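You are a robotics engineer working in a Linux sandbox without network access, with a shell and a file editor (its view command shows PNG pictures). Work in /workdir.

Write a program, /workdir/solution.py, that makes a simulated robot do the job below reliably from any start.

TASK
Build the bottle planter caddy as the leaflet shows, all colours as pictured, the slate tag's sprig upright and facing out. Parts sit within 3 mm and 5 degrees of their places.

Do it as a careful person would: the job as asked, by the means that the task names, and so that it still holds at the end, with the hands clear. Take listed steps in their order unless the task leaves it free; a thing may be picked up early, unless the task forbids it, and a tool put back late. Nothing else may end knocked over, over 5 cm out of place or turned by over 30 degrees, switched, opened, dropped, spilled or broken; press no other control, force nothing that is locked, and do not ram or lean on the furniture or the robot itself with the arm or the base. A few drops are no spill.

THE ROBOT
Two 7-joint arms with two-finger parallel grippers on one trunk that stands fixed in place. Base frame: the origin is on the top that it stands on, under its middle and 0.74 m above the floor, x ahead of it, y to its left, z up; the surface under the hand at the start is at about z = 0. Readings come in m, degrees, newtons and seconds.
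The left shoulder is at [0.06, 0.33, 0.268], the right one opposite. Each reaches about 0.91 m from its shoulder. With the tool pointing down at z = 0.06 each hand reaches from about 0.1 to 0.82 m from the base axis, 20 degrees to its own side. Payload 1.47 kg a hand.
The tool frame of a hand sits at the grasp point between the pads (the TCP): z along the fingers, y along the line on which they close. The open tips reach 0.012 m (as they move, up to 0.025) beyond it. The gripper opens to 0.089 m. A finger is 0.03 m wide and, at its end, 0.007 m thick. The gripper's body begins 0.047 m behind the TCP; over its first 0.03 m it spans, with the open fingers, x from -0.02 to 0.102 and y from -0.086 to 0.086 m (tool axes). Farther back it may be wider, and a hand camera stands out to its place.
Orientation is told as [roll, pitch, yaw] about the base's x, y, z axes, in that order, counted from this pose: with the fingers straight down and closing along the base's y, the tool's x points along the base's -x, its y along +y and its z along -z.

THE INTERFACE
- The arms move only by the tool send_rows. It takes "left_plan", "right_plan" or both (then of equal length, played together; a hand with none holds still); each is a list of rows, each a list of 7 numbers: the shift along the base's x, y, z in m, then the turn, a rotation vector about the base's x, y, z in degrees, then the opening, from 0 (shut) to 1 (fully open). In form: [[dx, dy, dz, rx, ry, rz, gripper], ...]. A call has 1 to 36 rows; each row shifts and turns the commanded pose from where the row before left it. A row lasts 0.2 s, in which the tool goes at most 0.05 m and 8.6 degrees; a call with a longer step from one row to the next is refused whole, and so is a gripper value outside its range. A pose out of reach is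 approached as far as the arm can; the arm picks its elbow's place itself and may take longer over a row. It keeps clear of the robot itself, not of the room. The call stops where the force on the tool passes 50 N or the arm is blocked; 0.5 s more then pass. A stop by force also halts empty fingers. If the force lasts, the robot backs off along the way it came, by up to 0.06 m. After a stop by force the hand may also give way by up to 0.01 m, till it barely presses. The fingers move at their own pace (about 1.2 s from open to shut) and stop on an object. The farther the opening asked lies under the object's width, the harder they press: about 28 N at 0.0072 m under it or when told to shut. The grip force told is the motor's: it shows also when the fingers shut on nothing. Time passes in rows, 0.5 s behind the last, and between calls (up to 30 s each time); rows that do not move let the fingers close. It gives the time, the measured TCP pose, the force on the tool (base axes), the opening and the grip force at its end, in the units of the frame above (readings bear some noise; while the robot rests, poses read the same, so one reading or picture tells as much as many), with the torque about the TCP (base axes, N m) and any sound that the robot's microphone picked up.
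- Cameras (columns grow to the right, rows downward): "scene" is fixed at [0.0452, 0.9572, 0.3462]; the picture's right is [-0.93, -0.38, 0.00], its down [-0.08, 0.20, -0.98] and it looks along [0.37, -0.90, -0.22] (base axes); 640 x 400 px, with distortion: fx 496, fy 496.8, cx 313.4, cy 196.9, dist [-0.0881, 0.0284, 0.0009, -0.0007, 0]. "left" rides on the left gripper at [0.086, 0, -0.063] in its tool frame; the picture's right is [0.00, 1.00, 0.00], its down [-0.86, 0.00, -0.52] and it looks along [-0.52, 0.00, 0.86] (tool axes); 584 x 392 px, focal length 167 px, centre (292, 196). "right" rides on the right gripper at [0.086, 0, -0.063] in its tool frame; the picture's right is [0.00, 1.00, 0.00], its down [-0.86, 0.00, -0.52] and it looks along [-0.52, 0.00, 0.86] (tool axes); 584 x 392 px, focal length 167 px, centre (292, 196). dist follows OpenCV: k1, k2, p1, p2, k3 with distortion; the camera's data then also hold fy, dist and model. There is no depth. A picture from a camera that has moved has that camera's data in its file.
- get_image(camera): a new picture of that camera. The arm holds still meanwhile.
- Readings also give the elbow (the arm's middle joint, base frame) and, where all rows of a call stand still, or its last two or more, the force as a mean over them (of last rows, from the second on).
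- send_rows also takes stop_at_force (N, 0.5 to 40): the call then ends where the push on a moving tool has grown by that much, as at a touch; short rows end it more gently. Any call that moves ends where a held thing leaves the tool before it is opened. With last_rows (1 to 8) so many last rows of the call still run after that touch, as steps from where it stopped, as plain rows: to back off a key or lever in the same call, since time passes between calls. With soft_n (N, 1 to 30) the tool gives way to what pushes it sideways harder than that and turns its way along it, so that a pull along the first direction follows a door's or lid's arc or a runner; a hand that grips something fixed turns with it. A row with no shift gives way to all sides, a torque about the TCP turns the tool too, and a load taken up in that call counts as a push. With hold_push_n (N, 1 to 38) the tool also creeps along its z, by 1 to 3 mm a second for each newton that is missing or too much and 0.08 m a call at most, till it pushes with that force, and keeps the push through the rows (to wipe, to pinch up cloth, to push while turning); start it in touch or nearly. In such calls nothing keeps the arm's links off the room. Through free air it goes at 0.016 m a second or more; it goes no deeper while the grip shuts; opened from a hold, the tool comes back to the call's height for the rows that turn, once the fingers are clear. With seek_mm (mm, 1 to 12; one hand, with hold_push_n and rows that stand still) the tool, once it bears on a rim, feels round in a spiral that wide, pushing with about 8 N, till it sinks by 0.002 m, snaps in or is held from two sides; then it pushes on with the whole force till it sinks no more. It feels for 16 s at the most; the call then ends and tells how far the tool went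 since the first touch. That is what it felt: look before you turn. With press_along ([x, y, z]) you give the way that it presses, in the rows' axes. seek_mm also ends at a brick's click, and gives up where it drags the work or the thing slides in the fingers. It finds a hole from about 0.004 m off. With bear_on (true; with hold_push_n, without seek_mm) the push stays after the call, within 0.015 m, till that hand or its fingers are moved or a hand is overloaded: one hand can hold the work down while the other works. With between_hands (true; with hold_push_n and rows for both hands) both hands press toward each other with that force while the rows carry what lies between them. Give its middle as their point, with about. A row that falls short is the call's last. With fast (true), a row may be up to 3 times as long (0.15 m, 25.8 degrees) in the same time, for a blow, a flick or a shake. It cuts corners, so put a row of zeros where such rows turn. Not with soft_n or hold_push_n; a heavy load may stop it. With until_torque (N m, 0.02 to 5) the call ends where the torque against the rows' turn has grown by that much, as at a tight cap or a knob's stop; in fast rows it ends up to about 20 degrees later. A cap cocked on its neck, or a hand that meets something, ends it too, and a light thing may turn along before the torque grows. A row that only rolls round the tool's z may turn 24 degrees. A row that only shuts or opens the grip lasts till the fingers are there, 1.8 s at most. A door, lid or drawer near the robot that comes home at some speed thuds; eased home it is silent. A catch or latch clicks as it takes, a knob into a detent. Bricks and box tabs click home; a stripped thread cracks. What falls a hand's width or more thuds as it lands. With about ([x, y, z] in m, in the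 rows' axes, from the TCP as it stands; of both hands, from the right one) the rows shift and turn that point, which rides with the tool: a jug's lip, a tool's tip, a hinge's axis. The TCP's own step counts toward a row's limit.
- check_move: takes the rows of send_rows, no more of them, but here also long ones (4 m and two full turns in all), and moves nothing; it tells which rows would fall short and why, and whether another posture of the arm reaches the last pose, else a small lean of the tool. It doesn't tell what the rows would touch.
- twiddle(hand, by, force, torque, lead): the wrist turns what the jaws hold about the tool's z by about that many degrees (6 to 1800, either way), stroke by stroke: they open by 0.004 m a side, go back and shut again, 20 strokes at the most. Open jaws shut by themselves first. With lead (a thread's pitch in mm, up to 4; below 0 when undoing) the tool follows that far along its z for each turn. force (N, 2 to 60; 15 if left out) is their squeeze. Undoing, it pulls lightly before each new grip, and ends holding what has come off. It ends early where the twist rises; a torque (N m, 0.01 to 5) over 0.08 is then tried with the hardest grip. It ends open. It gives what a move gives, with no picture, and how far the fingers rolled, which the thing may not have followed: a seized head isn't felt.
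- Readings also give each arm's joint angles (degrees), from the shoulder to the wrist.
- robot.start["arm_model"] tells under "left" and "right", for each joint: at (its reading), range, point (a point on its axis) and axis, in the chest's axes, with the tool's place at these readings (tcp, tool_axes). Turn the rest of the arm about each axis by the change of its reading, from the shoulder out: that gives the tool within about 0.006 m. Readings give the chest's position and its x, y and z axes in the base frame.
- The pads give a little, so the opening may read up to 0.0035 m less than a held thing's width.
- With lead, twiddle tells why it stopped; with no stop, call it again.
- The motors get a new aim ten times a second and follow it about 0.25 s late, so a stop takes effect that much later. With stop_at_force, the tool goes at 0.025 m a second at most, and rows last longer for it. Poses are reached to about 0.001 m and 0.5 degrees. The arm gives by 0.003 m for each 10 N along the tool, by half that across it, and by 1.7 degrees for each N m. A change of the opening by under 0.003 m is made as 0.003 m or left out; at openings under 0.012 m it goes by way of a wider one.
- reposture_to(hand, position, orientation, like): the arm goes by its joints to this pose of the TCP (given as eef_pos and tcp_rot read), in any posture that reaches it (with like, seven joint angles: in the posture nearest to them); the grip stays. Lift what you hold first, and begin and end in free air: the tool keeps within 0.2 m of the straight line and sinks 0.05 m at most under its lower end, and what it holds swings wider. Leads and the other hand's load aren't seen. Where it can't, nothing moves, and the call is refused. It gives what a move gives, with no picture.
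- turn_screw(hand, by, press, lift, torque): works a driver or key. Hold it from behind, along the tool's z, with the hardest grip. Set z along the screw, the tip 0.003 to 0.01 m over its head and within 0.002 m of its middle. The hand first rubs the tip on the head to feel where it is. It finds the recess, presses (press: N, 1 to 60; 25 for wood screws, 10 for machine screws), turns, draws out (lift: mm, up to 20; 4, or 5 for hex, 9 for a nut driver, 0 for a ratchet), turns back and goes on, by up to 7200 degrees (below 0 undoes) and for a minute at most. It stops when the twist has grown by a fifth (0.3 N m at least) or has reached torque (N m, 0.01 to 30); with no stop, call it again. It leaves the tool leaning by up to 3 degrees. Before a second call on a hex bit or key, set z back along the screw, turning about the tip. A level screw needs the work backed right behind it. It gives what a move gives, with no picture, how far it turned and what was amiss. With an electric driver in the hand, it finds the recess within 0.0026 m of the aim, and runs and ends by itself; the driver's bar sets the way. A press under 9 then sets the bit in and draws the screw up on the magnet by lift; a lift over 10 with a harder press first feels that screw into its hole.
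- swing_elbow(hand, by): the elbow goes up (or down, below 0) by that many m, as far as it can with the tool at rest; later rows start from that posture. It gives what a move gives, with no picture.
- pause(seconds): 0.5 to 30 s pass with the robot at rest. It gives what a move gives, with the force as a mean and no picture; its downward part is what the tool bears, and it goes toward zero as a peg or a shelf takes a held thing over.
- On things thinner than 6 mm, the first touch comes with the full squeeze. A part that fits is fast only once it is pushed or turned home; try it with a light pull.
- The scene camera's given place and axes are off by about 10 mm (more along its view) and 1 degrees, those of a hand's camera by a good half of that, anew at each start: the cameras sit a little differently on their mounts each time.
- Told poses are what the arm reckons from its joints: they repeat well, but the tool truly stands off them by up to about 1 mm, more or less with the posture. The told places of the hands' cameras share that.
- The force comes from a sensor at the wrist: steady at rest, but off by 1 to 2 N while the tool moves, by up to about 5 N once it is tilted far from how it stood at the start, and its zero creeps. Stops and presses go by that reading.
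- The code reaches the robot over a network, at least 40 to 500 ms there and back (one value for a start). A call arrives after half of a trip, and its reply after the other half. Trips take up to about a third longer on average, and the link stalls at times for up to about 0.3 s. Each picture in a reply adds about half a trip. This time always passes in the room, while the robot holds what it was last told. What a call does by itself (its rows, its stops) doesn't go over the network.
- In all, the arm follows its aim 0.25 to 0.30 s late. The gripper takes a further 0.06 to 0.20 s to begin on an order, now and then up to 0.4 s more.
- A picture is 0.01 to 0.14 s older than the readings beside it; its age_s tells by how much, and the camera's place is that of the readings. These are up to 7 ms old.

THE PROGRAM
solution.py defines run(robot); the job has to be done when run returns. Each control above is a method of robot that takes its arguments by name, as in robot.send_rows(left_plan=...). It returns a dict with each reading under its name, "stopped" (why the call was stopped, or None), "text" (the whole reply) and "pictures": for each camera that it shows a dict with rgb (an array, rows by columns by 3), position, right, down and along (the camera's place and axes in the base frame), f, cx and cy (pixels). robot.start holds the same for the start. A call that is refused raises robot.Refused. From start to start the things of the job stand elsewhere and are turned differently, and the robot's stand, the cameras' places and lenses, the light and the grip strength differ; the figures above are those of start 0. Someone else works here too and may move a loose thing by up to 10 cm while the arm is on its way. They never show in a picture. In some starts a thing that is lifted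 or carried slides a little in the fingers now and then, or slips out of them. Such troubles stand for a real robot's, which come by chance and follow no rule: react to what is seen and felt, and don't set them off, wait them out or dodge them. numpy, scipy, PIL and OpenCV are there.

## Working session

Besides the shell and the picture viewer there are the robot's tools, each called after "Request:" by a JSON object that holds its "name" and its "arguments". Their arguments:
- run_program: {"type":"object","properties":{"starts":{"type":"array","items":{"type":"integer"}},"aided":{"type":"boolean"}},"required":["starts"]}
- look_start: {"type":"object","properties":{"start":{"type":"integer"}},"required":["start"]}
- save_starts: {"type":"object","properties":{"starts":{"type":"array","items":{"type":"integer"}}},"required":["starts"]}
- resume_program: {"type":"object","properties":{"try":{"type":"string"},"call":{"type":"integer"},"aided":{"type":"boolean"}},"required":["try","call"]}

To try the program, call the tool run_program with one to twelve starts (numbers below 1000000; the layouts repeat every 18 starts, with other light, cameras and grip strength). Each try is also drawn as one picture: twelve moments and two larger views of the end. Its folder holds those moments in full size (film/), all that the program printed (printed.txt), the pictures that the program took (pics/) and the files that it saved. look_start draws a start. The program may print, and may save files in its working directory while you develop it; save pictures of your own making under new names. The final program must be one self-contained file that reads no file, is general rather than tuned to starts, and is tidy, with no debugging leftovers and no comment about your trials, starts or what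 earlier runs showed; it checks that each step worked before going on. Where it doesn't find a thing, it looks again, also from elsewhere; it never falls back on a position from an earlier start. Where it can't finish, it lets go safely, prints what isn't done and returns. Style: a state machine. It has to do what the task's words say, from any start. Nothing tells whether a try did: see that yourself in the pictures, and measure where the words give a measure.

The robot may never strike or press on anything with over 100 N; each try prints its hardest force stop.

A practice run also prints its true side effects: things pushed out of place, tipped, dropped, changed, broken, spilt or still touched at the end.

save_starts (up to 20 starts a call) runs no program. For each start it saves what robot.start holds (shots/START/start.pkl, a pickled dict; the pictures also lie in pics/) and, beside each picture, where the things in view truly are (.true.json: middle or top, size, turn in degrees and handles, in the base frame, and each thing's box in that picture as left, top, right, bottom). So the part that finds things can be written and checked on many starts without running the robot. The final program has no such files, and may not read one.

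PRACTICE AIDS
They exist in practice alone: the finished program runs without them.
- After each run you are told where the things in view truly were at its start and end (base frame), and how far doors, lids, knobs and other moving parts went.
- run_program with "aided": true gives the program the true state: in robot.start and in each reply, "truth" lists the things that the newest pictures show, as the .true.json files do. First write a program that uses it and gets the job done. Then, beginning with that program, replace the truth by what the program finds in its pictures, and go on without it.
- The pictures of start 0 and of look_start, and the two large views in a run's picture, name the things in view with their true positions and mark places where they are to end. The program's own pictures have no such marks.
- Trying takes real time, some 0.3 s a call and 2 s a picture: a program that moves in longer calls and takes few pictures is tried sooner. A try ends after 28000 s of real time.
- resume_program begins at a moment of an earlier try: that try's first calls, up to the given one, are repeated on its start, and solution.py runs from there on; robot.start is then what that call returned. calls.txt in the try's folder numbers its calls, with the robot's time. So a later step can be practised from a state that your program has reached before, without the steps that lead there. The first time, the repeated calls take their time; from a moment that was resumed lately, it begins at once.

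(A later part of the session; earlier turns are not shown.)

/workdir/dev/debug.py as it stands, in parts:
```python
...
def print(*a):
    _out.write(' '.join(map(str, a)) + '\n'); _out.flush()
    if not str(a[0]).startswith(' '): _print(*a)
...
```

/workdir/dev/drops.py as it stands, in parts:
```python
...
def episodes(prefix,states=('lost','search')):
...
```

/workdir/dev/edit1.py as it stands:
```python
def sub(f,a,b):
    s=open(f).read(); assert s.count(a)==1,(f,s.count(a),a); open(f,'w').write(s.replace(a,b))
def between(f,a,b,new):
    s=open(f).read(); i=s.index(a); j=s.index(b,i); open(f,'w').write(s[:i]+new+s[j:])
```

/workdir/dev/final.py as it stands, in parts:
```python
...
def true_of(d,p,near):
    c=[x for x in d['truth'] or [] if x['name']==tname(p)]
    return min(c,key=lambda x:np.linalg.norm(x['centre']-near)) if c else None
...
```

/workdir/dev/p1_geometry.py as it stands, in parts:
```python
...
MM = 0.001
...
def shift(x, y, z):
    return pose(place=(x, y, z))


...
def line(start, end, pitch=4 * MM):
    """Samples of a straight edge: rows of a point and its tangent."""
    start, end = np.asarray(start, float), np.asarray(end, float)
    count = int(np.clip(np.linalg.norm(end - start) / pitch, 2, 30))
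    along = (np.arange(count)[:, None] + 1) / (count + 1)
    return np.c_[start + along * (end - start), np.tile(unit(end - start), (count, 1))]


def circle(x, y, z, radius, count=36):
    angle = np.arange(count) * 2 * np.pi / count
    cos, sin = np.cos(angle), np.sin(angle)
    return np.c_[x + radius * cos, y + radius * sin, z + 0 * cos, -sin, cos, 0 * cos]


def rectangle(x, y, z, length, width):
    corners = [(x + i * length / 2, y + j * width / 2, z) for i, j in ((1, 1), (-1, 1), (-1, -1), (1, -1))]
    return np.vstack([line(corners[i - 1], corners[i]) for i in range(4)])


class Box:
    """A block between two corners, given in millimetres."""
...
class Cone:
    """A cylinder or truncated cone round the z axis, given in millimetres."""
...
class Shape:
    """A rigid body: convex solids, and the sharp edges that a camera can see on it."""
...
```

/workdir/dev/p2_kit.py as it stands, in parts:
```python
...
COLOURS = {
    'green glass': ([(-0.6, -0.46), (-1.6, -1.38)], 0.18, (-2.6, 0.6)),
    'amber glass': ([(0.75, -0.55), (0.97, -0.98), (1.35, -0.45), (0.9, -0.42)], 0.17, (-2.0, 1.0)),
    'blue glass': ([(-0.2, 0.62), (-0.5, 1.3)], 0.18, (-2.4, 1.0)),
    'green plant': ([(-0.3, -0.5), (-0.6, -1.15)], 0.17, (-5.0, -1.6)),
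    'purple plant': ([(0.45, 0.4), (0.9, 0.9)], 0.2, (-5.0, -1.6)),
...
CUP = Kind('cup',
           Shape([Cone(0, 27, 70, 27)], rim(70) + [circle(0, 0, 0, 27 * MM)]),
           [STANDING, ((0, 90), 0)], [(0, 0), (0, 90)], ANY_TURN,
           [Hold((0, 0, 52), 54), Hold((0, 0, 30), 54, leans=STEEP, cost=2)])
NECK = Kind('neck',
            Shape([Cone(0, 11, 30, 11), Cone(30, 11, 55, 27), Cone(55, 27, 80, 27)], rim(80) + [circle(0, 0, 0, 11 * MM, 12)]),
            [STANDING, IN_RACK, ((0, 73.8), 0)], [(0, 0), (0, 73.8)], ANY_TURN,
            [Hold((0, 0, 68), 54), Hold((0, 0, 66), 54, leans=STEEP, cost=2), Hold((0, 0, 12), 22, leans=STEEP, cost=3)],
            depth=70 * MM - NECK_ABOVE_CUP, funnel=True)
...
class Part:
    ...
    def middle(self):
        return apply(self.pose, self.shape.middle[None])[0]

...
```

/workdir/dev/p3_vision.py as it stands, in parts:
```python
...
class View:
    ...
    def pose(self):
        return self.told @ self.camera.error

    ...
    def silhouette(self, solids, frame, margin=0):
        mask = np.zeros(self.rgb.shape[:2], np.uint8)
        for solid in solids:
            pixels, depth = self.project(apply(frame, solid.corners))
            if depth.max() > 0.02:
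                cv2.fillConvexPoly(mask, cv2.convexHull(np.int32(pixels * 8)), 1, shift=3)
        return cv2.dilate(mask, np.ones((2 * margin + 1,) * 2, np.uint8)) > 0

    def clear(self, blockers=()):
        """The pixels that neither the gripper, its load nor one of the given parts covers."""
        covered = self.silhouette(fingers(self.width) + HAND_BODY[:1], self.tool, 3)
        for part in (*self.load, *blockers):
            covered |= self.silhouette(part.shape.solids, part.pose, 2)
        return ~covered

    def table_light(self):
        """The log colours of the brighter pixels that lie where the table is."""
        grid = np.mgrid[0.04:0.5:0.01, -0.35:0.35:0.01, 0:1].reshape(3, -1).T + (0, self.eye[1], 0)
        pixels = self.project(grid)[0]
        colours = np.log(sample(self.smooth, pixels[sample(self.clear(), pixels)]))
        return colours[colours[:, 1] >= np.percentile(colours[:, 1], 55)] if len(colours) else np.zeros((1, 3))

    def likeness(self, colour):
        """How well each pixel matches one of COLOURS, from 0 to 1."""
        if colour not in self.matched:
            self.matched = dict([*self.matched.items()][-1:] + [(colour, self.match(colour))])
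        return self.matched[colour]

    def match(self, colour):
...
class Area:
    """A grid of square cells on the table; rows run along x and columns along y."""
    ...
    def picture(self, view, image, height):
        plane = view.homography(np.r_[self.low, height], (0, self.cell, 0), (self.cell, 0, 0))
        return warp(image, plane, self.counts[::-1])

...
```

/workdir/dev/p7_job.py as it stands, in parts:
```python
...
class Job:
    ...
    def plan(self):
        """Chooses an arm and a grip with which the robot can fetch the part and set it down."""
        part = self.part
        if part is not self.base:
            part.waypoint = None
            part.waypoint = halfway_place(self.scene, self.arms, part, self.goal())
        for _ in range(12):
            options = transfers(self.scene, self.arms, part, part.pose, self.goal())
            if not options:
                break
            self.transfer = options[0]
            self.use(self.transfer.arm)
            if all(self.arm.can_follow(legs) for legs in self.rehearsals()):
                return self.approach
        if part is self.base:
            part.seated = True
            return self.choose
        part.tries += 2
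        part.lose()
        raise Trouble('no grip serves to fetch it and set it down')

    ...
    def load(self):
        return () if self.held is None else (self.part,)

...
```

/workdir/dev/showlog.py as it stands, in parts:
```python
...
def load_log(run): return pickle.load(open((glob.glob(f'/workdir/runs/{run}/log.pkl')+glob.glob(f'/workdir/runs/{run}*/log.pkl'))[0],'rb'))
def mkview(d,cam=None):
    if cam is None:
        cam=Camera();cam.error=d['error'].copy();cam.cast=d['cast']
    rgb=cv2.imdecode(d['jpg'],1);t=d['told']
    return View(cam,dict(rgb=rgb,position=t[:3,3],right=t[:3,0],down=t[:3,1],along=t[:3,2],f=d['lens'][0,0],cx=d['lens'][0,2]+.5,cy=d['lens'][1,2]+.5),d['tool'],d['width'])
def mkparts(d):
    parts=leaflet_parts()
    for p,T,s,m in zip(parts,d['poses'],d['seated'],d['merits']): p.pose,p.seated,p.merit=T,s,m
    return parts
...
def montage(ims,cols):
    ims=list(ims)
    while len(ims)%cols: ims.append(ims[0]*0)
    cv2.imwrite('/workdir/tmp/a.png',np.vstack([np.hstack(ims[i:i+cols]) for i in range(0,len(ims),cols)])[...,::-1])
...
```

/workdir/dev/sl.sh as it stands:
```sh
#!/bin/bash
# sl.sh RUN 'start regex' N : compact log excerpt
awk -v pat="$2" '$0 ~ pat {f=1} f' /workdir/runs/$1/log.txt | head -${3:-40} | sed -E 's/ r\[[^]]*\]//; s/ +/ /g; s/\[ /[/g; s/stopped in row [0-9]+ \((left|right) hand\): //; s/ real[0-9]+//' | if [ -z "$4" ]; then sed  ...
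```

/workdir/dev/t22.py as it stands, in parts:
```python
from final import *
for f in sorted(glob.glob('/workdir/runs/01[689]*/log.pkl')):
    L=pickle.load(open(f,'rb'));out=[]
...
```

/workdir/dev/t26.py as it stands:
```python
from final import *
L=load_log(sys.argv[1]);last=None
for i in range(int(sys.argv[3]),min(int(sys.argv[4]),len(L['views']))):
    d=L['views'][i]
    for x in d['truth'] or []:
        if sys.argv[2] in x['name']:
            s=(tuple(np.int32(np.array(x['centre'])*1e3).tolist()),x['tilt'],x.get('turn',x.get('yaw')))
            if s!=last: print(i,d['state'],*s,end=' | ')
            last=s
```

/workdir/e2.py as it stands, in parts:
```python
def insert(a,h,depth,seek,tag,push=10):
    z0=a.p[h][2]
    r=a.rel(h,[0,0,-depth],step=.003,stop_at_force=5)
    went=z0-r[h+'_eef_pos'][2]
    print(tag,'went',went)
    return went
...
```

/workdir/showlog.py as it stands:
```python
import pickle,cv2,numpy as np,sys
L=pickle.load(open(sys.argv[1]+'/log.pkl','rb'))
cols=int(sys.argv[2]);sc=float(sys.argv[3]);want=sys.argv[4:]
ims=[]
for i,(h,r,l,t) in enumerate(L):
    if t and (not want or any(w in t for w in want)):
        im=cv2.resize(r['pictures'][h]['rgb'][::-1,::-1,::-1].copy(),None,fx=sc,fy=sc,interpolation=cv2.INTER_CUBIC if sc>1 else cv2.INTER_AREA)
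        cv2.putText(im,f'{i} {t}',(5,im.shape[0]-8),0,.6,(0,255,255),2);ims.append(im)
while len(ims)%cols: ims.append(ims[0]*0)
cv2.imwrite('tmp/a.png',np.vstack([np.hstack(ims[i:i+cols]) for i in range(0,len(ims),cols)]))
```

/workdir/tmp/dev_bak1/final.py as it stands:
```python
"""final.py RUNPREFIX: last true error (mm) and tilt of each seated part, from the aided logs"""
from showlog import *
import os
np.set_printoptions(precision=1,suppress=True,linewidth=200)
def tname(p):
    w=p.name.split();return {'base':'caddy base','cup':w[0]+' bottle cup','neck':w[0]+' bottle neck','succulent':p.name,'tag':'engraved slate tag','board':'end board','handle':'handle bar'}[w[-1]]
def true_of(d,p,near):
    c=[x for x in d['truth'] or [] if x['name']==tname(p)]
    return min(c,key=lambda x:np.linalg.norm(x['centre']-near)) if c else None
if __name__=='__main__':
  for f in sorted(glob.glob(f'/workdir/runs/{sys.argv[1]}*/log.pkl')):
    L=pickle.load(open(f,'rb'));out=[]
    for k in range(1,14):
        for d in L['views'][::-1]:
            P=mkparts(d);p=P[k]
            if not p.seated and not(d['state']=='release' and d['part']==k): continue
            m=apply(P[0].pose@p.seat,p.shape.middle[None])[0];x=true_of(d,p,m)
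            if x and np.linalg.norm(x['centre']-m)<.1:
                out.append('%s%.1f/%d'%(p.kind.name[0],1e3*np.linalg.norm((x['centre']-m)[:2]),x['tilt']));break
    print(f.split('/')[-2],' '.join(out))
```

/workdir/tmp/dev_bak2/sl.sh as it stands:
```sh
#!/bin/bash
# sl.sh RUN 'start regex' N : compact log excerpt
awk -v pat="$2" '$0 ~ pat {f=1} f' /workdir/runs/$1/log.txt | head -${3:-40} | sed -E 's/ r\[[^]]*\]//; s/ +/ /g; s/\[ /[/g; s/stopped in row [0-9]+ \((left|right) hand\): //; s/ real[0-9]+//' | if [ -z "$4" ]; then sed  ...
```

View /workdir/tmp/a.png

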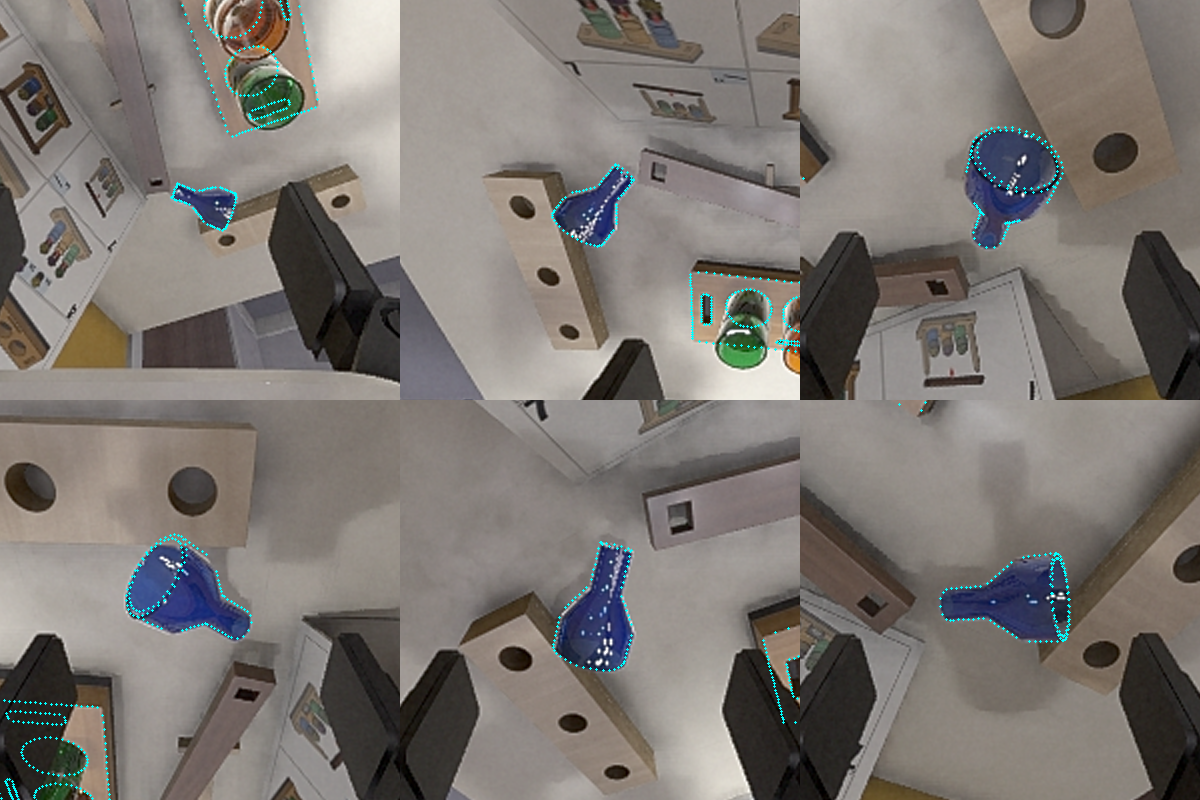

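```bash
cd /workdir/dev; cat > t28.py <<'EOF'
from final import *
import collections
# colour stats of glass parts by believed pose (validated against truth)
S=collections.defaultdict(list)
def uvb(v):
    light = v.smooth * np.exp(-v.camera.cast - max(float(np.median(v.table_light()[:, 1])), -1.6))
    peak=light.max(2);r,g,b=cv2.split(np.log(light+.15*peak[...,None]));return np.dstack([r-g,b-g,np.log(peak)])
rng=np.random.default_rng(0)
for f in sorted(glob.glob('/workdir/runs/02[1]*/log.pkl'))+sorted(glob.glob('/workdir/runs/01[689]*/log.pkl')):
    L=pickle.load(open(f,'rb'));n=collections.Counter()
    for i,d in enumerate(L['views']):
        if d['state'] not in('approach','inspect'): continue
        P=mkparts(d);p=P[d['part']]
        if p.pose is None or not d['truth'] or p.kind not in (CUP,NECK): continue
        x=true_of(d,p,p.middle())
        if not x or np.linalg.norm(x['centre']-p.middle())>.006: continue
        key=(p.colour,'lying' if p.pose[2,2]<.7 else 'up');n[key]+=1
        if n[key]>6: continue
        v=mkview(d);m=cv2.erode(np.uint8(v.silhouette(p.shape.solids,p.pose)&v.clear()),np.ones((3,3)))>0
        if m.sum()>100:
            k=rng.choice(m.sum(),200);S[key].append(np.c_[uvb(v)[m][k],v.likeness(p.colour)[m][k]])
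from PIL import Image
ims=[]
for c in ('green glass','amber glass','blue glass'):
  for w in ('up','lying'):
    im=np.full((400,400,3),255,np.uint8)
    if S[c,w]:
        a=np.vstack(S[c,w]);print(c,w,len(S[c,w]),'like',a[:,3].mean().round(2),'bright',np.percentile(a[:,2],[2,10,50,90,98]).round(1))
        for u,v,b,l in a: cv2.circle(im,(int(200+u*90),int(200-v*90)),0,(0,0,0) if COLOURS[c][2][0]<b else (255,0,0))
    pts=np.int32([(200+u*90,200-v*90) for u,v in COLOURS[c][0]]);cv2.polylines(im,[pts],False,(0,200,0),1)
    for g in (-2,-1,0,1,2): cv2.line(im,(200+g*90,0),(200+g*90,400),(200,200,255));cv2.line(im,(0,200+g*90),(400,200+g*90),(200,200,255))
    cv2.putText(im,c+' '+w,(4,14),0,.5,(0,0,0));ims.append(im)
montage(ims[::2]+ims[1::2],3)
EOF
python3 t28.py
```

```text
green glass up 47 like 0.55 bright [-3.6 -2.7 -1.5 -0.6 -0. ]
amber glass up 49 like 0.56 bright [-3.2 -2.2 -0.8 -0.1  0.3]
amber glass lying 19 like 0.65 bright [-2.7 -1.7 -0.8  0.   0.4]
blue glass up 41 like 0.6 bright [-3.2 -2.2 -1.  -0.2  0.2]
blue glass lying 12 like 0.36 bright [-2.3 -1.8 -1.1 -0.1  0.4]
```

View /workdir/tmp/a.png

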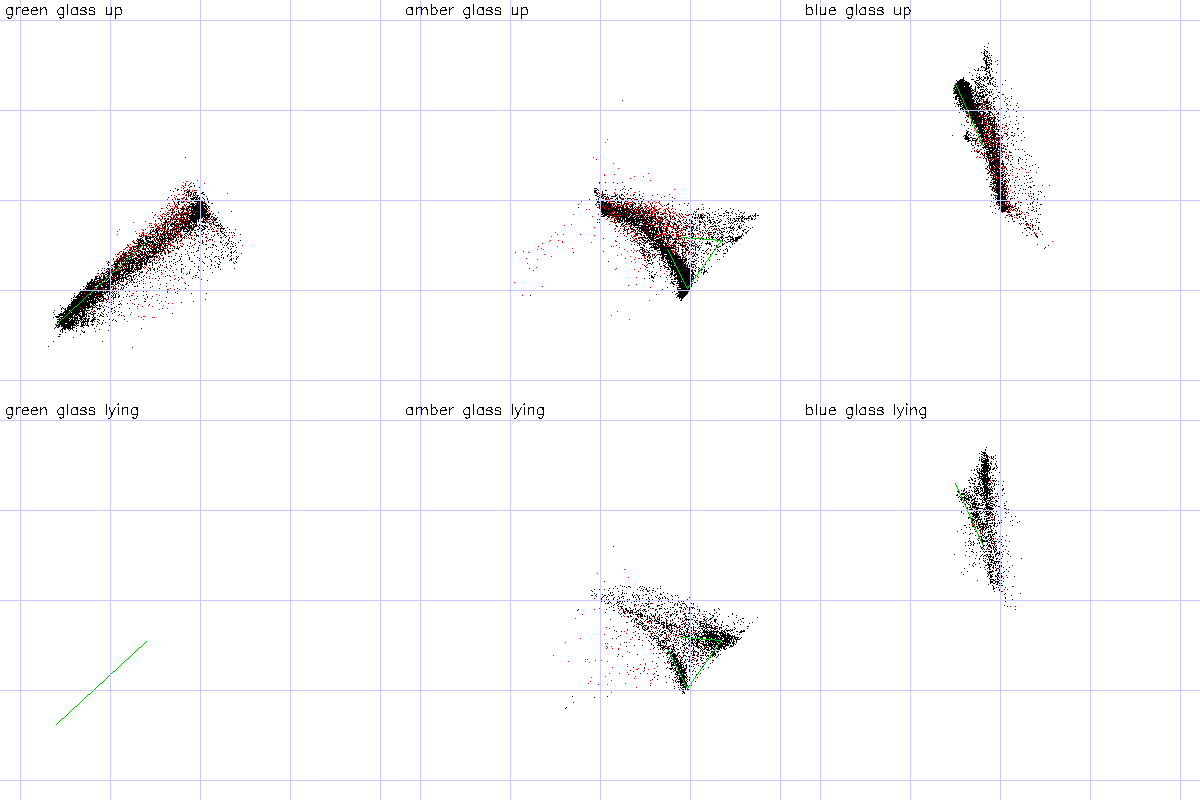

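```bash
cd /workdir/dev; python3 - <<'EOF'
import sys; sys.path.insert(0,'/workdir/dev')
from edit1 import *
sub('p2_kit.py',"([(-0.2, 0.62), (-0.5, 1.3)], 0.18,","([(-0.2, 0.62), (-0.5, 1.3), (-0.17, 1.0), (-0.15, 1.65)], 0.18,")
EOF
cat > t29.py <<'EOF'
from drops import *
def uvb(v):
    light = v.smooth * np.exp(-v.camera.cast - max(float(np.median(v.table_light()[:, 1])), -1.6))
    peak=light.max(2);r,g,b=cv2.split(np.log(light+.15*peak[...,None]));return np.dstack([r-g,b-g,np.log(peak)])
for run,L,idx,k,P,x in episodes('020'):
    if x is None or P[k].kind not in (CUP,NECK) or x['tilt']<50: continue
    A=[]
    for i in idx:
        v=mkview(L['views'][i]);m=v.silhouette([Box((-9,-9,-9),(9,9,9))],shift(*x['centre']))&v.clear()
        A.append(np.c_[uvb(v)[m],v.likeness(P[k].colour)[m]])
    A=np.vstack(A);bad=A[A[:,3]<.5]
    print(run,P[k].name,x['tilt'],len(A),A[:,3].mean().round(2),np.round(np.median(A[:,:3],0),2).tolist(),np.round(np.median(bad[:,:3],0),2).tolist() if len(bad) else '')
L=load_log('021_start20');G=np.float32(L['gaps'])
A=Area((-0.15, -0.75), (0.8, 1.1), 6 * MM)
H=np.max((G<=0)*np.arange(G.shape[2]),2)*6
i0,j0=int(.15/.006),int(.75/.006)
for i in range(i0-14,i0+16,2): print(round(A.x[i,0]*1e3),H[i,j0-10:j0+11,][::2])
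EOF
python3 t29.py; python3 - <<'EOF'
import sys; sys.path.insert(0,'/workdir/dev')
from final import *
L=load_log('021_start20');ims=[]
class Q: pass
q=Q();q.shape=Shape([Cone(0,45,50,45),Cone(50,15,400,15)],[circle(0,0,0,.045),circle(0,0,.05,.045),rectangle(0,0,.1,.1,.06)]);q.pose=shift(0,0,0)
for i in (61,65,66,67): ims.append(picture(L['views'][i],1.3,True,None,[q]))
montage(ims,2)
EOF
```

```text
020_start18 amber neck 112 700 0.23 [0.6800000071525574, -0.05000000074505806, -1.340000033378601] [0.5099999904632568, 0.05999999865889549, -1.1399999856948853]
020_start18 blue neck 73 786 0.93 [-0.15000000596046448, 1.409999966621399, -1.149999976158142] [-0.47999998927116394, 0.6800000071525574, -0.38999998569488525]
020_start19 green cup 90 641 0.41 [-0.4099999964237213, -0.12999999523162842, -0.75] [-0.2199999988079071, 0.05999999865889549, -0.10000000149011612]
020_start25 amber neck 74 816 0.57 [1.1699999570846558, -0.3400000035762787, -1.0399999618530273] [0.6600000262260437, -0.019999999552965164, -0.8899999856948853]
020_start27 blue cup 90 822 0.51 [-0.09000000357627869, 0.49000000953674316, -0.7200000286102295] [-0.07999999821186066, 0.3400000035762787, -0.2800000011920929]
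020_start27 green neck 73 760 0.78 [-1.0800000429153442, -0.9599999785423279, -2.200000047683716] [-0.5400000214576721, -0.4000000059604645, -1.850000023841858]
020_start27 blue neck 75 879 0.94 [-0.1899999976158142, 1.25, -1.309999942779541] [-0.05999999865889549, 0.5699999928474426, -1.0099999904632568]
-84 [  0   0 102 114 114 114   0   0   0   0   0]
-72 [  0   0  96 108 114 114   0   0   0   0   0]
-60 [  0  24   0 102 108 114   0   0   0   0   0]
-48 [  0   0   0 186 186 186   0   0   0   0   0]
-36 [  0   0   0 186 186 186   0   0   0   0   0]
-24 [  0   0  48 186 186 186 174   0   0   0  78]
-12 [  0  18  48 186 186 186 174 150   0  30   0]
0 [  0  36  42 180 180 180 174 150   0  36   0]
12 [  0  42  42  96  96 150 150 150  42   0   0]
24 [  0  36  42  96   0   0   0 102  42   0   0]
36 [  0   0  42  96  48  42  42 102  42   0   0]
48 [  0   0   0  96  42  48  42 102   0   0   0]
60 [  0   0   0  96   0  66   0 102   0   0   0]
72 [  0   0   0  96  96  96  96 102   0   0   0]
84 [0 0 0 0 0 0 0 0 0 0 0]
```

View /workdir/tmp/a.png

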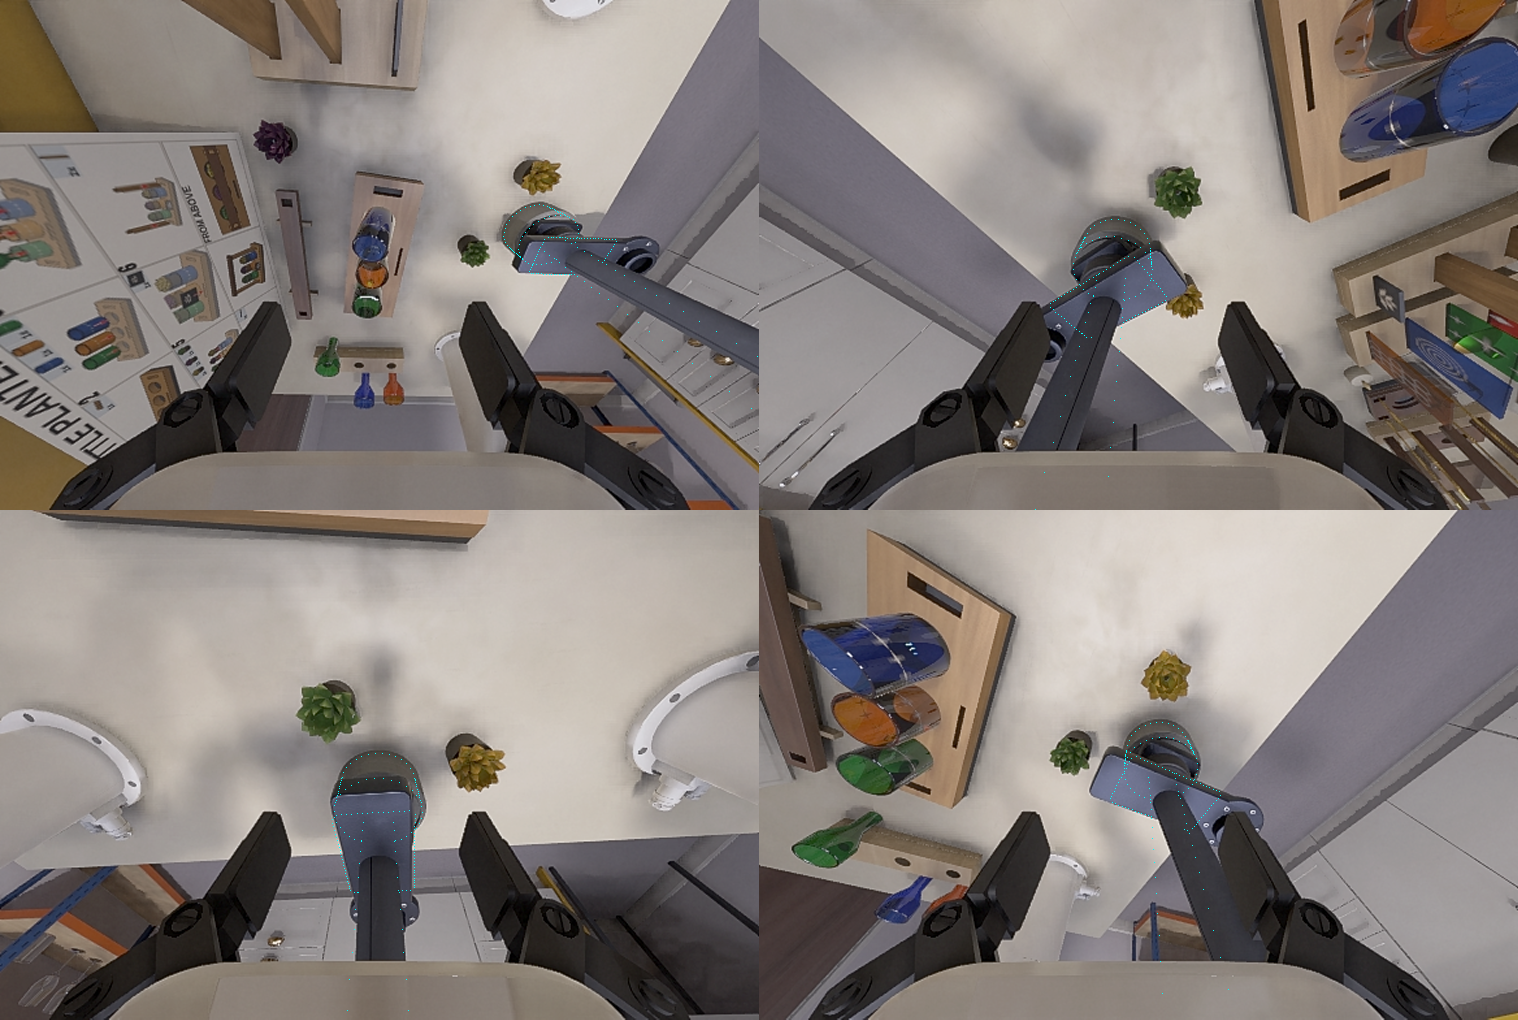

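```bash
cd /workdir/dev; grep -vE '^    ' ../runs/021_start21/log.txt | awk '/plan. yellow succ/{f=1} f' | head -110 | grep -vE 'choose|recover|base |held|release|\[grip|\[seat|\[carry' | cut -c1-170 | sed 's/np.float64//g; s/ real[0-9]*//'; W=130 ./sl.sh 021_start21 'plan. slate tag' 400 | grep -E 'option|seen|held|base|seated|not|\[[a-z]+\]' | head -24
```

```text
 [plan] yellow succulent t1534
  option right 2.9 open 0.066 [[540.0, 12.0, 61.0, 68.0, 9.0, -4.0], [370.0, 52.0, 140.0, 69.0, 9.0, -4.0]]
 [approach] yellow succulent t1551
yellow succulent: no clear way
 [plan] yellow succulent t1554
  option right 3.5 open 0.066 [[541.0, 12.0, 61.0, 88.0, 10.0, -1.0], [370.0, 52.0, 140.0, 79.0, 10.0, -2.0]]
 [approach] yellow succulent t1554
yellow succulent: no clear way
 [plan] yellow succulent t1558
  option right 4.5 open 0.066 [[540.0, 12.0, 61.0, 58.0, 9.0, -6.0], [369.0, 53.0, 140.0, 59.0, 8.0, -5.0]]
 [approach] yellow succulent t1558
yellow succulent: no clear way
 [plan] yellow succulent t1561
  option right 5.5 open 0.066 [[538.0, 12.0, 61.0, 38.0, 12.0, -16.0], [367.0, 52.0, 139.0, 40.0, 13.0, -16.0]]
 [approach] yellow succulent t1561
  seen yellow succulent 0.3 0.3 [ 0.5 -0.6 -0. ]
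 DROP yellow succulent [0.585, -0.216, 0.266]
 [search] yellow succulent t1613
  relocate yellow succulent 0.3 [((0.04), [696, -236, 29], 0, False), ((0.15), [556, -351, 17], 96, True)]
 [inspect] yellow succulent t1633
  relocate yellow succulent 0.3 [((0.03), [542, -370, 23], 80, False), ((0.2), [546, -360, 23], 79, True)]
 [plan] yellow succulent t1662
  option right 8.6 open 0.047 [[500.0, -2.0, 33.0, 45.0, -23.0, 14.0], [398.0, 32.0, 34.0, 58.0, -21.0, 13.0]]
 [approach] yellow succulent t1662
  seen yellow succulent 0.26 0.3 [-1.1 -0.2 -0.6]
  seated? 2.0 -1.7
 [inspect] yellow succulent t1762
  relocate yellow succulent 0.3 [((0.03), [398, -142, 29], 0, False), ((0.23), [396, -133, 22], 81, True)]
 [plan] yellow succulent t1790
  option right 2.4 open 0.056 [[395.0, 32.0, 34.0, 238.0, 3.0, -6.0], [664.0, 64.0, 35.0, 251.0, 5.0, -2.0]]
 [approach] yellow succulent t1790
  seen yellow succulent 0.31 0.3 [0.3 0.4 0.3]
  seated? 1.7 -1.6
 [inspect] yellow succulent t1871
  relocate yellow succulent 0.3 [((0.04), [366, 251, 30], 0, False), ((0.25), [357, 257, 22], 81, True)]
 [plan] yellow succulent t1922
  option left 4.4 open 0.066 [[329.0, -16.0, 34.0, 328.0, 18.0, 37.0], [311.0, -12.0, 58.0, 232.0, -32.0, 24.0]]
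 [approach] yellow succulent t1922
  seen yellow succulent 0.4 0.3 [ 0.2 -0.2  0.5]
  seated? 1.2 1.1
 [inspect] yellow succulent t1982
  relocate yellow succulent 0.3 [((0.36), [356, 257, 30], 0, False), ((0.11), [358, 260, 30], 29, True)]
 [plan] yellow succulent t2007
  option left 1.8 open 0.066 [[305.0, -14.0, 61.0, 104.0, 0.0, -0.0], [428.0, -58.0, 140.0, 120.0, 0.0, -0.0]]
 [approach] yellow succulent t2007
  seen yellow succulent 0.32 0.3 [-0.3 -0.1  0.2]
 [search] yellow succulent t2035
  relocate yellow succulent 0.3 [((0.05), [394, 247, 30], 0, False), ((0.25), [384, 248, 24], 65, True)]
 [inspect] yellow succulent t2059
  relocate yellow succulent 0.3 [((0.03), [395, 245, 30], 0, False), ((0.23), [385, 247, 23], 80, True)]
 [plan] yellow succulent t2097
  option left 3.2 open 0.047 [[323.0, -14.0, 34.0, 179.0, 3.0, 5.0], [347.0, 28.0, 35.0, 197.0, -1.0, 5.0]]
 [approach] yellow succulent t2097
  seen yellow succulent 0.34 0.3 [ 0.7 -0.3  0.2]
  seated? 1.4 -0.5
 [inspect] yellow succulent t2182
  relocate yellow succulent 0.3 [((0.03), [379, 513, 30], 0, False), ((0.25), [372, 505, 22], 80, True)]
 [plan] yellow succulent t2207
  option left 4.0 open 0.066 [[383.0, 31.0, 35.0, 196.0, -13.0, 38.0], [352.0, 29.0, 58.0, 221.0, 26.0, -30.0]]
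 [approach] yellow succulent t2207
  seen yellow succulent 0.14 0.3 [ 0.4 -0.2 -0. ]
  seated? 0.6 0.4
 [inspect] yellow succulent t2278
  relocate yellow succulent 0.3 [((0.4), [372, 504, 30], 1, False), ((0.1), [369, 510, 29], 44, True)]
 [plan] yellow succulent t2303
  option left 1.8 open 0.066 [[358.0, 29.0, 61.0, 111.0, 0.0, 0.0], [428.0, -58.0, 140.0, 120.0, 0.0, -0.0]]
 [approach] yellow succulent t2303
  seen yellow succulent 0.3 0.3 [-0. -0.  0.]
 [plan] slate tag t2368
 option left 5.9 open 0.012 [[609.0, -72.0, 68.0, 162.0, 0.0, -0.0], [574.0, -54.0, 57.0, 279.0, 0.0, 0.0]]
 [approach] slate tag t2368
 seen slate tag 0.41 0.36 [-2. 0.1 -0. ]
 [grip] slate tag t2377
 [carry] slate tag t2397
 held slate tag [98 96 83 79 68 64 60 53 98] 0 [-0.5 -0.7 0.2 0.2 -0.2 -0.2]
 [seat] slate tag t2405
 held slate tag [97 89 89 88 87 88 87 57 97] 0 [-0.6 -0.2 0. 0. -0.2 -0. ]
 held slate tag [94 93 74 70 64 58 56 50 93] 0 [-0.3 -0.4 0. 0.1 -0.2 -0.1]
 seated? 0.9 -0.6
 [release] slate tag t2427
 [inspect] slate tag t2432
 [choose] slate tag t2488
 [plan] slate tag t2488
 option right 2.4 open 0.076 [[392.0, 28.0, 53.0, 107.0, 9.0, 3.0], [399.0, 66.0, 67.0, 296.0, -9.0, -5.0]]
 [approach] slate tag t2488
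 seen slate tag 0.72 0.36 [-1.4 1.2 -0.6]
 [grip] slate tag t2502
 [carry] slate tag t2514
 held slate tag [70 37 19 24 33 30 29 31 70] 0 [-0.8 -0.3 -0. 0.1 -0.4 0. ]
 base 0.85 [2. 0.1 0.1 0. 0. -0. ]
 [seat] slate tag t2526
 held slate tag [73 50 38 43 50 42 41 49 71] 0 [-0.5 0. -0. -0. 0. 0. ]
```

```bash
cd /workdir/dev; W=140 ./sl.sh 021_start21 'seat. slate tag t2526' 400 | grep -vE 'view|held' | head -44; python3 t26.py 021_start21 'slate tag' 255 330
```

```text
 [seat] slate tag t2526
 #1158 t2528 r n1 d[1.1 0.2 0.1] g48 F5 -> p[226.3 33.6 158.9] w60.0 F[0.4 -0.4 -0.3] 
 #1159 t2532 r n17 d[0.3 -0. -65.7] g48 F4 -> p[226. 33.9 93.1] w60.0 F[0.4 -0.5 -0.5] 
 base 0.82 [0.2 0.4 0.2 0. 0. -0.1]
 #1161 t2534 r n1 d[0.3 -0.1 -0. ] g48 F5 -> p[226.5 33. 92.8] w60.0 F[0.2 -0.4 -0.5] 
 #1162 t2535 r n1 d[0.1 0.6 0.2] g48 F5 -> p[226.8 34.3 92.9] w60.0 F[0. -0.8 -0.7] 
 #1163 t2536 r n1 d[-0.2 -0.3 0.1] g48 F5 -> p[226.6 34.3 93.2] w60.0 F[0.4 -0.5 -0.6] 
 #1164 t2538 r n1 d[0.1 -0.4 -0.1] g48 F5 -> p[227.3 33.2 93.1] w60.0 F[0.4 -0.6 -0.5] 
 #1165 t2541 r n29 d[-0.6 0.6 -28.7] g48 F3 -> p[227.2 33.4 85.2] w60.0 F[0.7 -0.5 -0.5] touch; the commanded pose now lies on the row's lin
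 seated? 17.9 17.8
 #1167 t2543 r n3 d[0. 0. 7.2] g48 -> p[227. 33.4 92.7] w60.0 F[0.5 -0.6 -0.4] 
 base 0.82 [-0.1 -0.3 -0.2 0. 0. -0. ]
 #1169 t2545 r n1 d[0. 0.2 0. ] g48 F5 -> p[226.7 33.4 92.4] w60.0 F[0.5 -0.4 -0.5] 
 #1170 t2547 r n1 d[0.2 0.1 0.2] g48 F5 -> p[226.8 33.5 93.3] w60.0 F[0.4 -0.6 -0.4] 
 #1171 t2550 r n29 d[0.2 0.1 -28.7] g48 F3 -> p[226.6 34.2 86.1] w60.0 F[0.1 -0.9 -0.1] touch; the commanded pose now lies on the row's line
 seated? 19.0 18.5
 #1173 t2552 r n3 d[0. 0. 6.5] g48 -> p[226.8 33.7 93.1] w60.0 F[0.3 -0.2 -0.5] 
 base 0.82 [0.1 -0.1 -0.1 0. 0. 0. ]
 #1175 t2554 r n1 d[-1.3 -0.4 0. ] g48 F5 -> p[225.9 33.9 92.8] w60.0 F[0.5 -0.4 -0.6] 
 #1176 t2555 r n1 d[-0.2 -0.4 0.2] g48 F5 -> p[225.8 32.6 92.7] w60.0 F[0.4 -0.3 -0.5] 
 #1177 t2556 r n1 d[-0.3 0.5 0.2] g48 F5 -> p[225. 33.5 93.3] w60.0 F[0.6 -0.4 -0.6] 
 #1178 t2557 r n1 d[0.4 -0.1 -0.1] g48 F5 -> p[225. 33.4 93.1] w60.0 F[0.5 -0.3 -0.8] 
 #1179 t2560 r n29 d[0.5 -0.1 -28.6] g48 F3 -> p[225.4 33.9 86.6] w60.0 F[0.6 -0.2 0.1] touch; the commanded pose now lies on the row's line
 seated? 19.6 19.5
 #1181 t2562 r n2 d[0. 0. 5.5] g48 -> p[225.6 33. 91.6] w60.0 F[0.6 -0.3 -0.7] 
 base 0.82 [0.1 -0. 0.1 0. 0. -0. ]
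 #1183 t2564 r n1 d[1.4 1.6 0. ] g48 F5 -> p[226.6 34.9 92.4] w60.0 F[0.6 -0.3 -0.5] 
 #1184 t2566 r n1 d[0.3 -0.1 -0.5] g48 F5 -> p[226.7 34.9 92.1] w60.0 F[0.4 -0.3 -0.7] 
 #1185 t2567 r n1 d[0.1 -0.2 -0.3] g48 F5 -> p[226.7 34.7 91.7] w60.0 F[0.4 -0.4 -0.4] 
 #1186 t2568 r n1 d[0.3 -0. -0. ] g48 F5 -> p[227.6 34.1 91.6] w60.0 F[0.6 -0.5 -0.4] 
 #1187 t2570 r n28 d[-0.6 0.5 -27.2] g48 F3 -> p[227.6 34.1 86.6] w60.0 F[0.6 -0.4 -0.3] touch; the commanded pose now lies on the row's lin
 seated? 19.6 19.4
 #1189 t2573 r n2 d[0. 0. 5.6] g48 -> p[227.3 34.5 91.7] w60.0 F[0.5 -0.3 -0.5] 
 base 0.82 [-0.2 0.1 -0.1 0. 0. 0. ]
 #1191 t2575 r n1 d[-0.3 -2.1 0. ] g48 F5 -> p[227.3 32.8 92.5] w60.0 F[0.2 -0.4 -0.6] 
 #1192 t2576 r n1 d[-0.2 -0.1 -0.5] g48 F5 -> p[227. 33. 91.5] w60.0 F[0.4 -0.3 -0.5] 
 #1193 t2578 r n28 d[-0. -0.6 -27. ] g48 F3 -> p[227.1 32.8 86.7] w60.0 F[0.3 -0.1 0.1] touch; the commanded pose now lies on the row's line
 seated? 19.7 19.6
 #1195 t2580 r n2 d[0. 0. 5.4] g48 -> p[227.2 32.4 92. ] w60.0 F[1. -0.6 -0.4] 
 base 0.82 [0. 0.2 0.2 0. 0. 0. ]
 #1197 t2583 r n1 d[0.9 2.2 -0. ] g48 F5 -> p[228.1 34.4 91.8] w60.0 F[0.4 -0.6 -0.4] 
 #1198 t2584 r n1 d[0. 0.3 0.1] g48 F5 -> p[227.9 34.5 91.5] w60.0 F[0.2 -0.5 -0.6] 
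 #1199 t2586 r n28 d[0.2 0.1 -27.3] g48 F3 -> p[228. 34.8 86.8] w60.0 F[0.5 -0.2 0.2] touch; the commanded pose now lies on the row's line, 
 seated? 19.4 19.2
255 verify (245, -250, 37) 0 -90.0 | 257 grip (245, -250, 37) 0 -91.0 | 258 carry (395, -136, 126) 0 45.0 | 259 seat (397, -136, 52) 0 45.0 | 260 seat (396, -137, 25) 0 45.0 | 269 carry (233, 33, 131) 1 -89.0 | 270 seat (234, 34, 65) 0 -88.0 | 271 seat (235, 34, 58) 0 -89.0 | 272 seat (235, 33, 65) 0 -89.0 | 273 seat (235, 34, 58) 2 -89.0 | 274 seat (236, 34, 66) 2 -89.0 | 275 seat (233, 34, 59) 0 -89.0 | 276 seat (233, 33, 64) 0 -89.0 | 277 seat (235, 34, 59) 1 -89.0 | 278 seat (235, 34, 64) 1 -89.0 | 279 seat (235, 33, 59) 1 -89.0 | 280 seat (235, 32, 64) 1 -89.0 | 281 seat (236, 35, 59) 0 -89.0 | 282 seat (236, 35, 65) 1 -89.0 | 283 seat (235, 32, 58) 1 -89.0 | 284 seat (234, 32, 65) 1 -89.0 | 285 seat (237, 33, 59) 1 -88.0 | 286 seat (237, 33, 65) 1 -88.0 | 287 seat (233, 35, 59) 0 -88.0 | 288 seat (233, 35, 64) 0 -88.0 | 289 seat (237, 34, 59) 0 -88.0 | 290 seat (237, 33, 65) 0 -88.0 | 291 seat (233, 34, 59) 1 -89.0 | 292 seat (232, 33, 65) 1 -89.0 | 293 seat (234, 36, 59) 1 -88.0 | 294 seat (235, 36, 64) 1 -88.0 | 295 seat (235, 32, 59) 1 -88.0 | 296 carry (235, 33, 132) 1 -88.0 | 297 seat (234, 33, 65) 0 -89.0 | 298 seat (235, 33, 39) 1 -89.0 | 299 verify (236, 33, 39) 0 -89.0 | 
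```

```bash
cd /workdir/dev; cat > pecks.py <<'EOF'
import glob,re,sys
for f in sorted(sum([glob.glob(f'/workdir/runs/{p}*/log.txt') for p in sys.argv[1:]],[])):
    out=[];cur=None;cost=''
    for l in open(f):
        if l.startswith('  option'): cost=l.split()[1][0]+l.split()[2]
        m=re.match(r' \[seat\] (.*) t\d',l)
        if m: cur=[m.group(1).split()[-1][0],0,cost];out.append(cur)
        if l.startswith('  seated?'): cur[1]+=1
    print(f.split('/')[-2],' '.join(f'{a}{n}'+(f'({c})' if a in 'tbh' else '') for a,n,c in out if a in 'tbh' or n>1))
EOF
python3 pecks.py 016 018 019 021
```

```text
016_start12 c13 c13 c13 t2(r21.1) b1(r1.5) b2(r0.2) h1(r3.2)
016_start13 t1(l7.3) b2(l0.6) b2(l0.3) h1(l0.2)
016_start16 c6
016_start6 c2 t6(l6.9) b2(l1.0) b4(l0.1) h1(l0.2)
016_start7 c2 t2(r10.0) b5(l1.2) b2(l0.3) h1(l0.2)
018_start1 t2(r13.5) b1(r0.8) b2(r0.2) h1(r0.9)
018_start16 c2 c2 t1(l37.2) b1(l1.0) b1(l0.2) h1(l0.1)
018_start3 
018_start8 t2(r7.3) b2(r0.8) b1(r0.2) h1(r0.4)
018_start9 c2 t9(l4.4) b2(l0.6) b6(l0.4) h1(l0.6)
019_start10 c2 t1(r16.4) b5(r1.2) b1(r0.1) h1(r0.2)
019_start11 t1(l5.7) b1(l0.6) b2(l0.4) h1(l0.9)
019_start14 c2 t2(r16.2) b1(r0.8) b1(r0.2) h1(r3.4)
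019_start15 t2(r8.2) b2(r1.2) b1(r0.2) h1(r0.7)
019_start17 t2(r4.5) b1(l1.2) b1(l0.3) h1(l0.7)
019_start2 t2(l12.4) b2(l0.9) b1(l0.4) h1(l0.3)
021_start18 c2 t1(r4.0) t2(r4.0) b1(r0.7) b1(r0.2) h1(l1.8)
021_start19 
021_start20 
021_start21 t1(l5.9) t13(r2.4) t1(r2.4) b4(r1.2) b2(r0.2) h1(r0.7)
021_start23 c8
```

```bash
cd /workdir/dev; grep -vE '^    ' ../runs/021_start23/log.txt | awk '/plan. green cup/{f=1} f' | head -75 | grep -E 'option|seen|held|seated|seat\]' | cut -c1-150 | sed 's/ real[0-9]*//; s/  */ /g' | head -40; python3 t26.py 021_start23 'bottle cup' 45 75 | tr '|' '\n' | awk '!s[$3 $4 $5 $6]++' | tr '\n' '|'
```

```text
 option left 2.1 open 0.07 [[133.0, -23.0, 63.0, 173.0, 2.0, 20.0], [310.0, -28.0, 78.0, 174.0, 2.0, 20.0]]
 seen green cup 0.3 0.32 [-0.7 0.5 0.2]
 held green cup [67 70 33 32 40 35 39 42 67] 1 [-1.2 0.3 0.2 -0.1 -0.3 0. ]
 [seat] green cup t349
 held green cup [72 74 42 32 41 37 46 42 76] 8 [-1.2 0.7 0.5 -0.2 -0.3 0. ]
 held green cup [74 74 24 30 40 36 42 46 77] 8 [-1.4 0.7 0.9 -0.2 -0.3 0.1]
 seated? 18.8 18.8
 held green cup [75 56 48 36 41 39 45 46 75] 8 [-1.2 0.7 0.7 -0.2 -0.3 0.1]
 held green cup [77 75 25 29 34 36 41 46 75] 0 [ 0.7 -0.2 -0.4 0.1 0.1 -0. ]
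 seated? 17.7 17.7
 held green cup [75 75 41 35 42 41 47 50 75] 8 [ 0.1 -0.3 -0.2 0.1 -0.1 -0. ]
 held green cup [77 78 23 27 39 33 43 46 78] 8 [ 1. -0.3 -0.6 0.2 0.3 -0.1]
 seated? 19.5 19.3
 held green cup [75 76 29 33 35 38 41 41 74] 1 [-0.5 -0.2 0.9 -0. -0.3 0. ]
 held green cup [76 77 26 30 38 38 45 45 80] 8 [ 0.5 -0.4 -0.4 0.1 0.1 -0. ]
 seated? 19.6 19.5
 held green cup [76 77 39 29 39 35 49 46 79] 8 [-0.1 -0.2 0.1 0.1 -0.1 -0. ]
 held green cup [80 78 31 29 40 38 40 42 81] 8 [ 0.6 -0.3 -0.6 0.1 0.1 -0. ]
 seated? 18.1 18.1
 held green cup [76 76 40 33 37 39 42 48 76] 8 [ 0.4 -0.4 -0.1 0.2 -0.1 -0.1]
 held green cup [79 77 29 30 34 37 38 43 75] 0 [ 1.1 -0.2 -0.9 0.1 0.2 -0. ]
 seated? 17.9 17.9
 held green cup [71 72 40 34 37 36 43 37 71] 1 [-0.5 -0.2 0.1 0.1 -0.1 -0. ]
 held green cup [75 76 28 31 34 37 40 46 79] 8 [ 0.1 -0.6 -0.3 0.2 -0. -0.1]
 seated? 19.4 19.3
 held green cup [75 75 31 42 43 40 50 50 75] 1 [ 0.1 -0.2 -0.2 0.1 -0.1 -0. ]
 held green cup [73 73 18 24 25 23 30 32 72] 0 [ 0.5 0. -0.3 0. -0. -0. ]
 seated? 1.1 -0.6
 option left 0.6 open 0.07 [[202.0, -46.0, 63.0, 176.0, 0.0, 10.0], [342.0, -39.0, 78.0, 145.0, 6.0, 8.0]]
 seen amber cup 0.37 0.19 [-0.9 0.2 -0.1]
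 held amber cup [89 87 42 33 35 32 35 47 89] 0 [ 0.3 -0.1 -0.2 0. -0.1 0. ]
 [seat] amber cup t468
 held amber cup [80 83 37 36 38 45 45 63 79] 1 [-0.3 0.2 0.2 -0. 0. 0. ]
 held amber cup [82 82 25 26 28 32 32 34 80] 0 [ 0.2 0. 0. -0. -0.3 0. ]
 seated? 0.7 -0.6
 option left 0.1 open 0.07 [[325.0, 38.0, 63.0, 142.0, 0.0, 0.0], [384.0, -47.0, 79.0, 143.0, -0.0, 0.0]]
 seen blue cup 0.42 0.36 [-0.2 0.1 0.6]
 held blue cup [79 66 48 38 38 36 50 45 79] 0 [-0.2 0.1 -0.4 0. 0.2 -0. ]
 [seat] blue cup t528
 held blue cup [81 80 57 40 46 40 49 57 80] 0 [ 0. 0.6 0.6 -0.2 0.2 -0. ]
45 approach (179, 280, 35) 0 157.0 | 45 approach (198, 186, 35) 0 105.0 | 45 approach (317, 528, 35) 0 0.0 | 47 carry (332, 185, 135) 0 153.0 | 48 seat (332, 186, 77) 0 153.0 | 49 seat (332, 185, 69) 0 153.0 | 50 seat (332, 185, 75) 0 153.0 | 51 seat (331, 187, 67) 0 153.0 | 52 seat (331, 186, 74) 0 153.0 | 54 seat (332, 186, 74) 0 153.0 | 55 seat (332, 184, 69) 0 153.0 | 56 seat (331, 185, 75) 0 153.0 | 58 seat (332, 187, 75) 0 153.0 | 59 seat (330, 186, 67) 0 153.0 | 60 seat (330, 185, 74) 0 153.0 | 61 seat (333, 186, 69) 1 153.0 | 62 seat (332, 186, 74) 1 153.0 | 63 seat (331, 187, 49) 0 153.0 | 67 carry (324, 116, 135) 1 81.0 | 68 seat (325, 116, 75) 1 81.0 | 69 seat (325, 117, 49) 0 81.0 | 73 carry (319, 47, 135) 1 -85.0 | 74 seat (320, 47, 74) 1 -85.0 | |
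```

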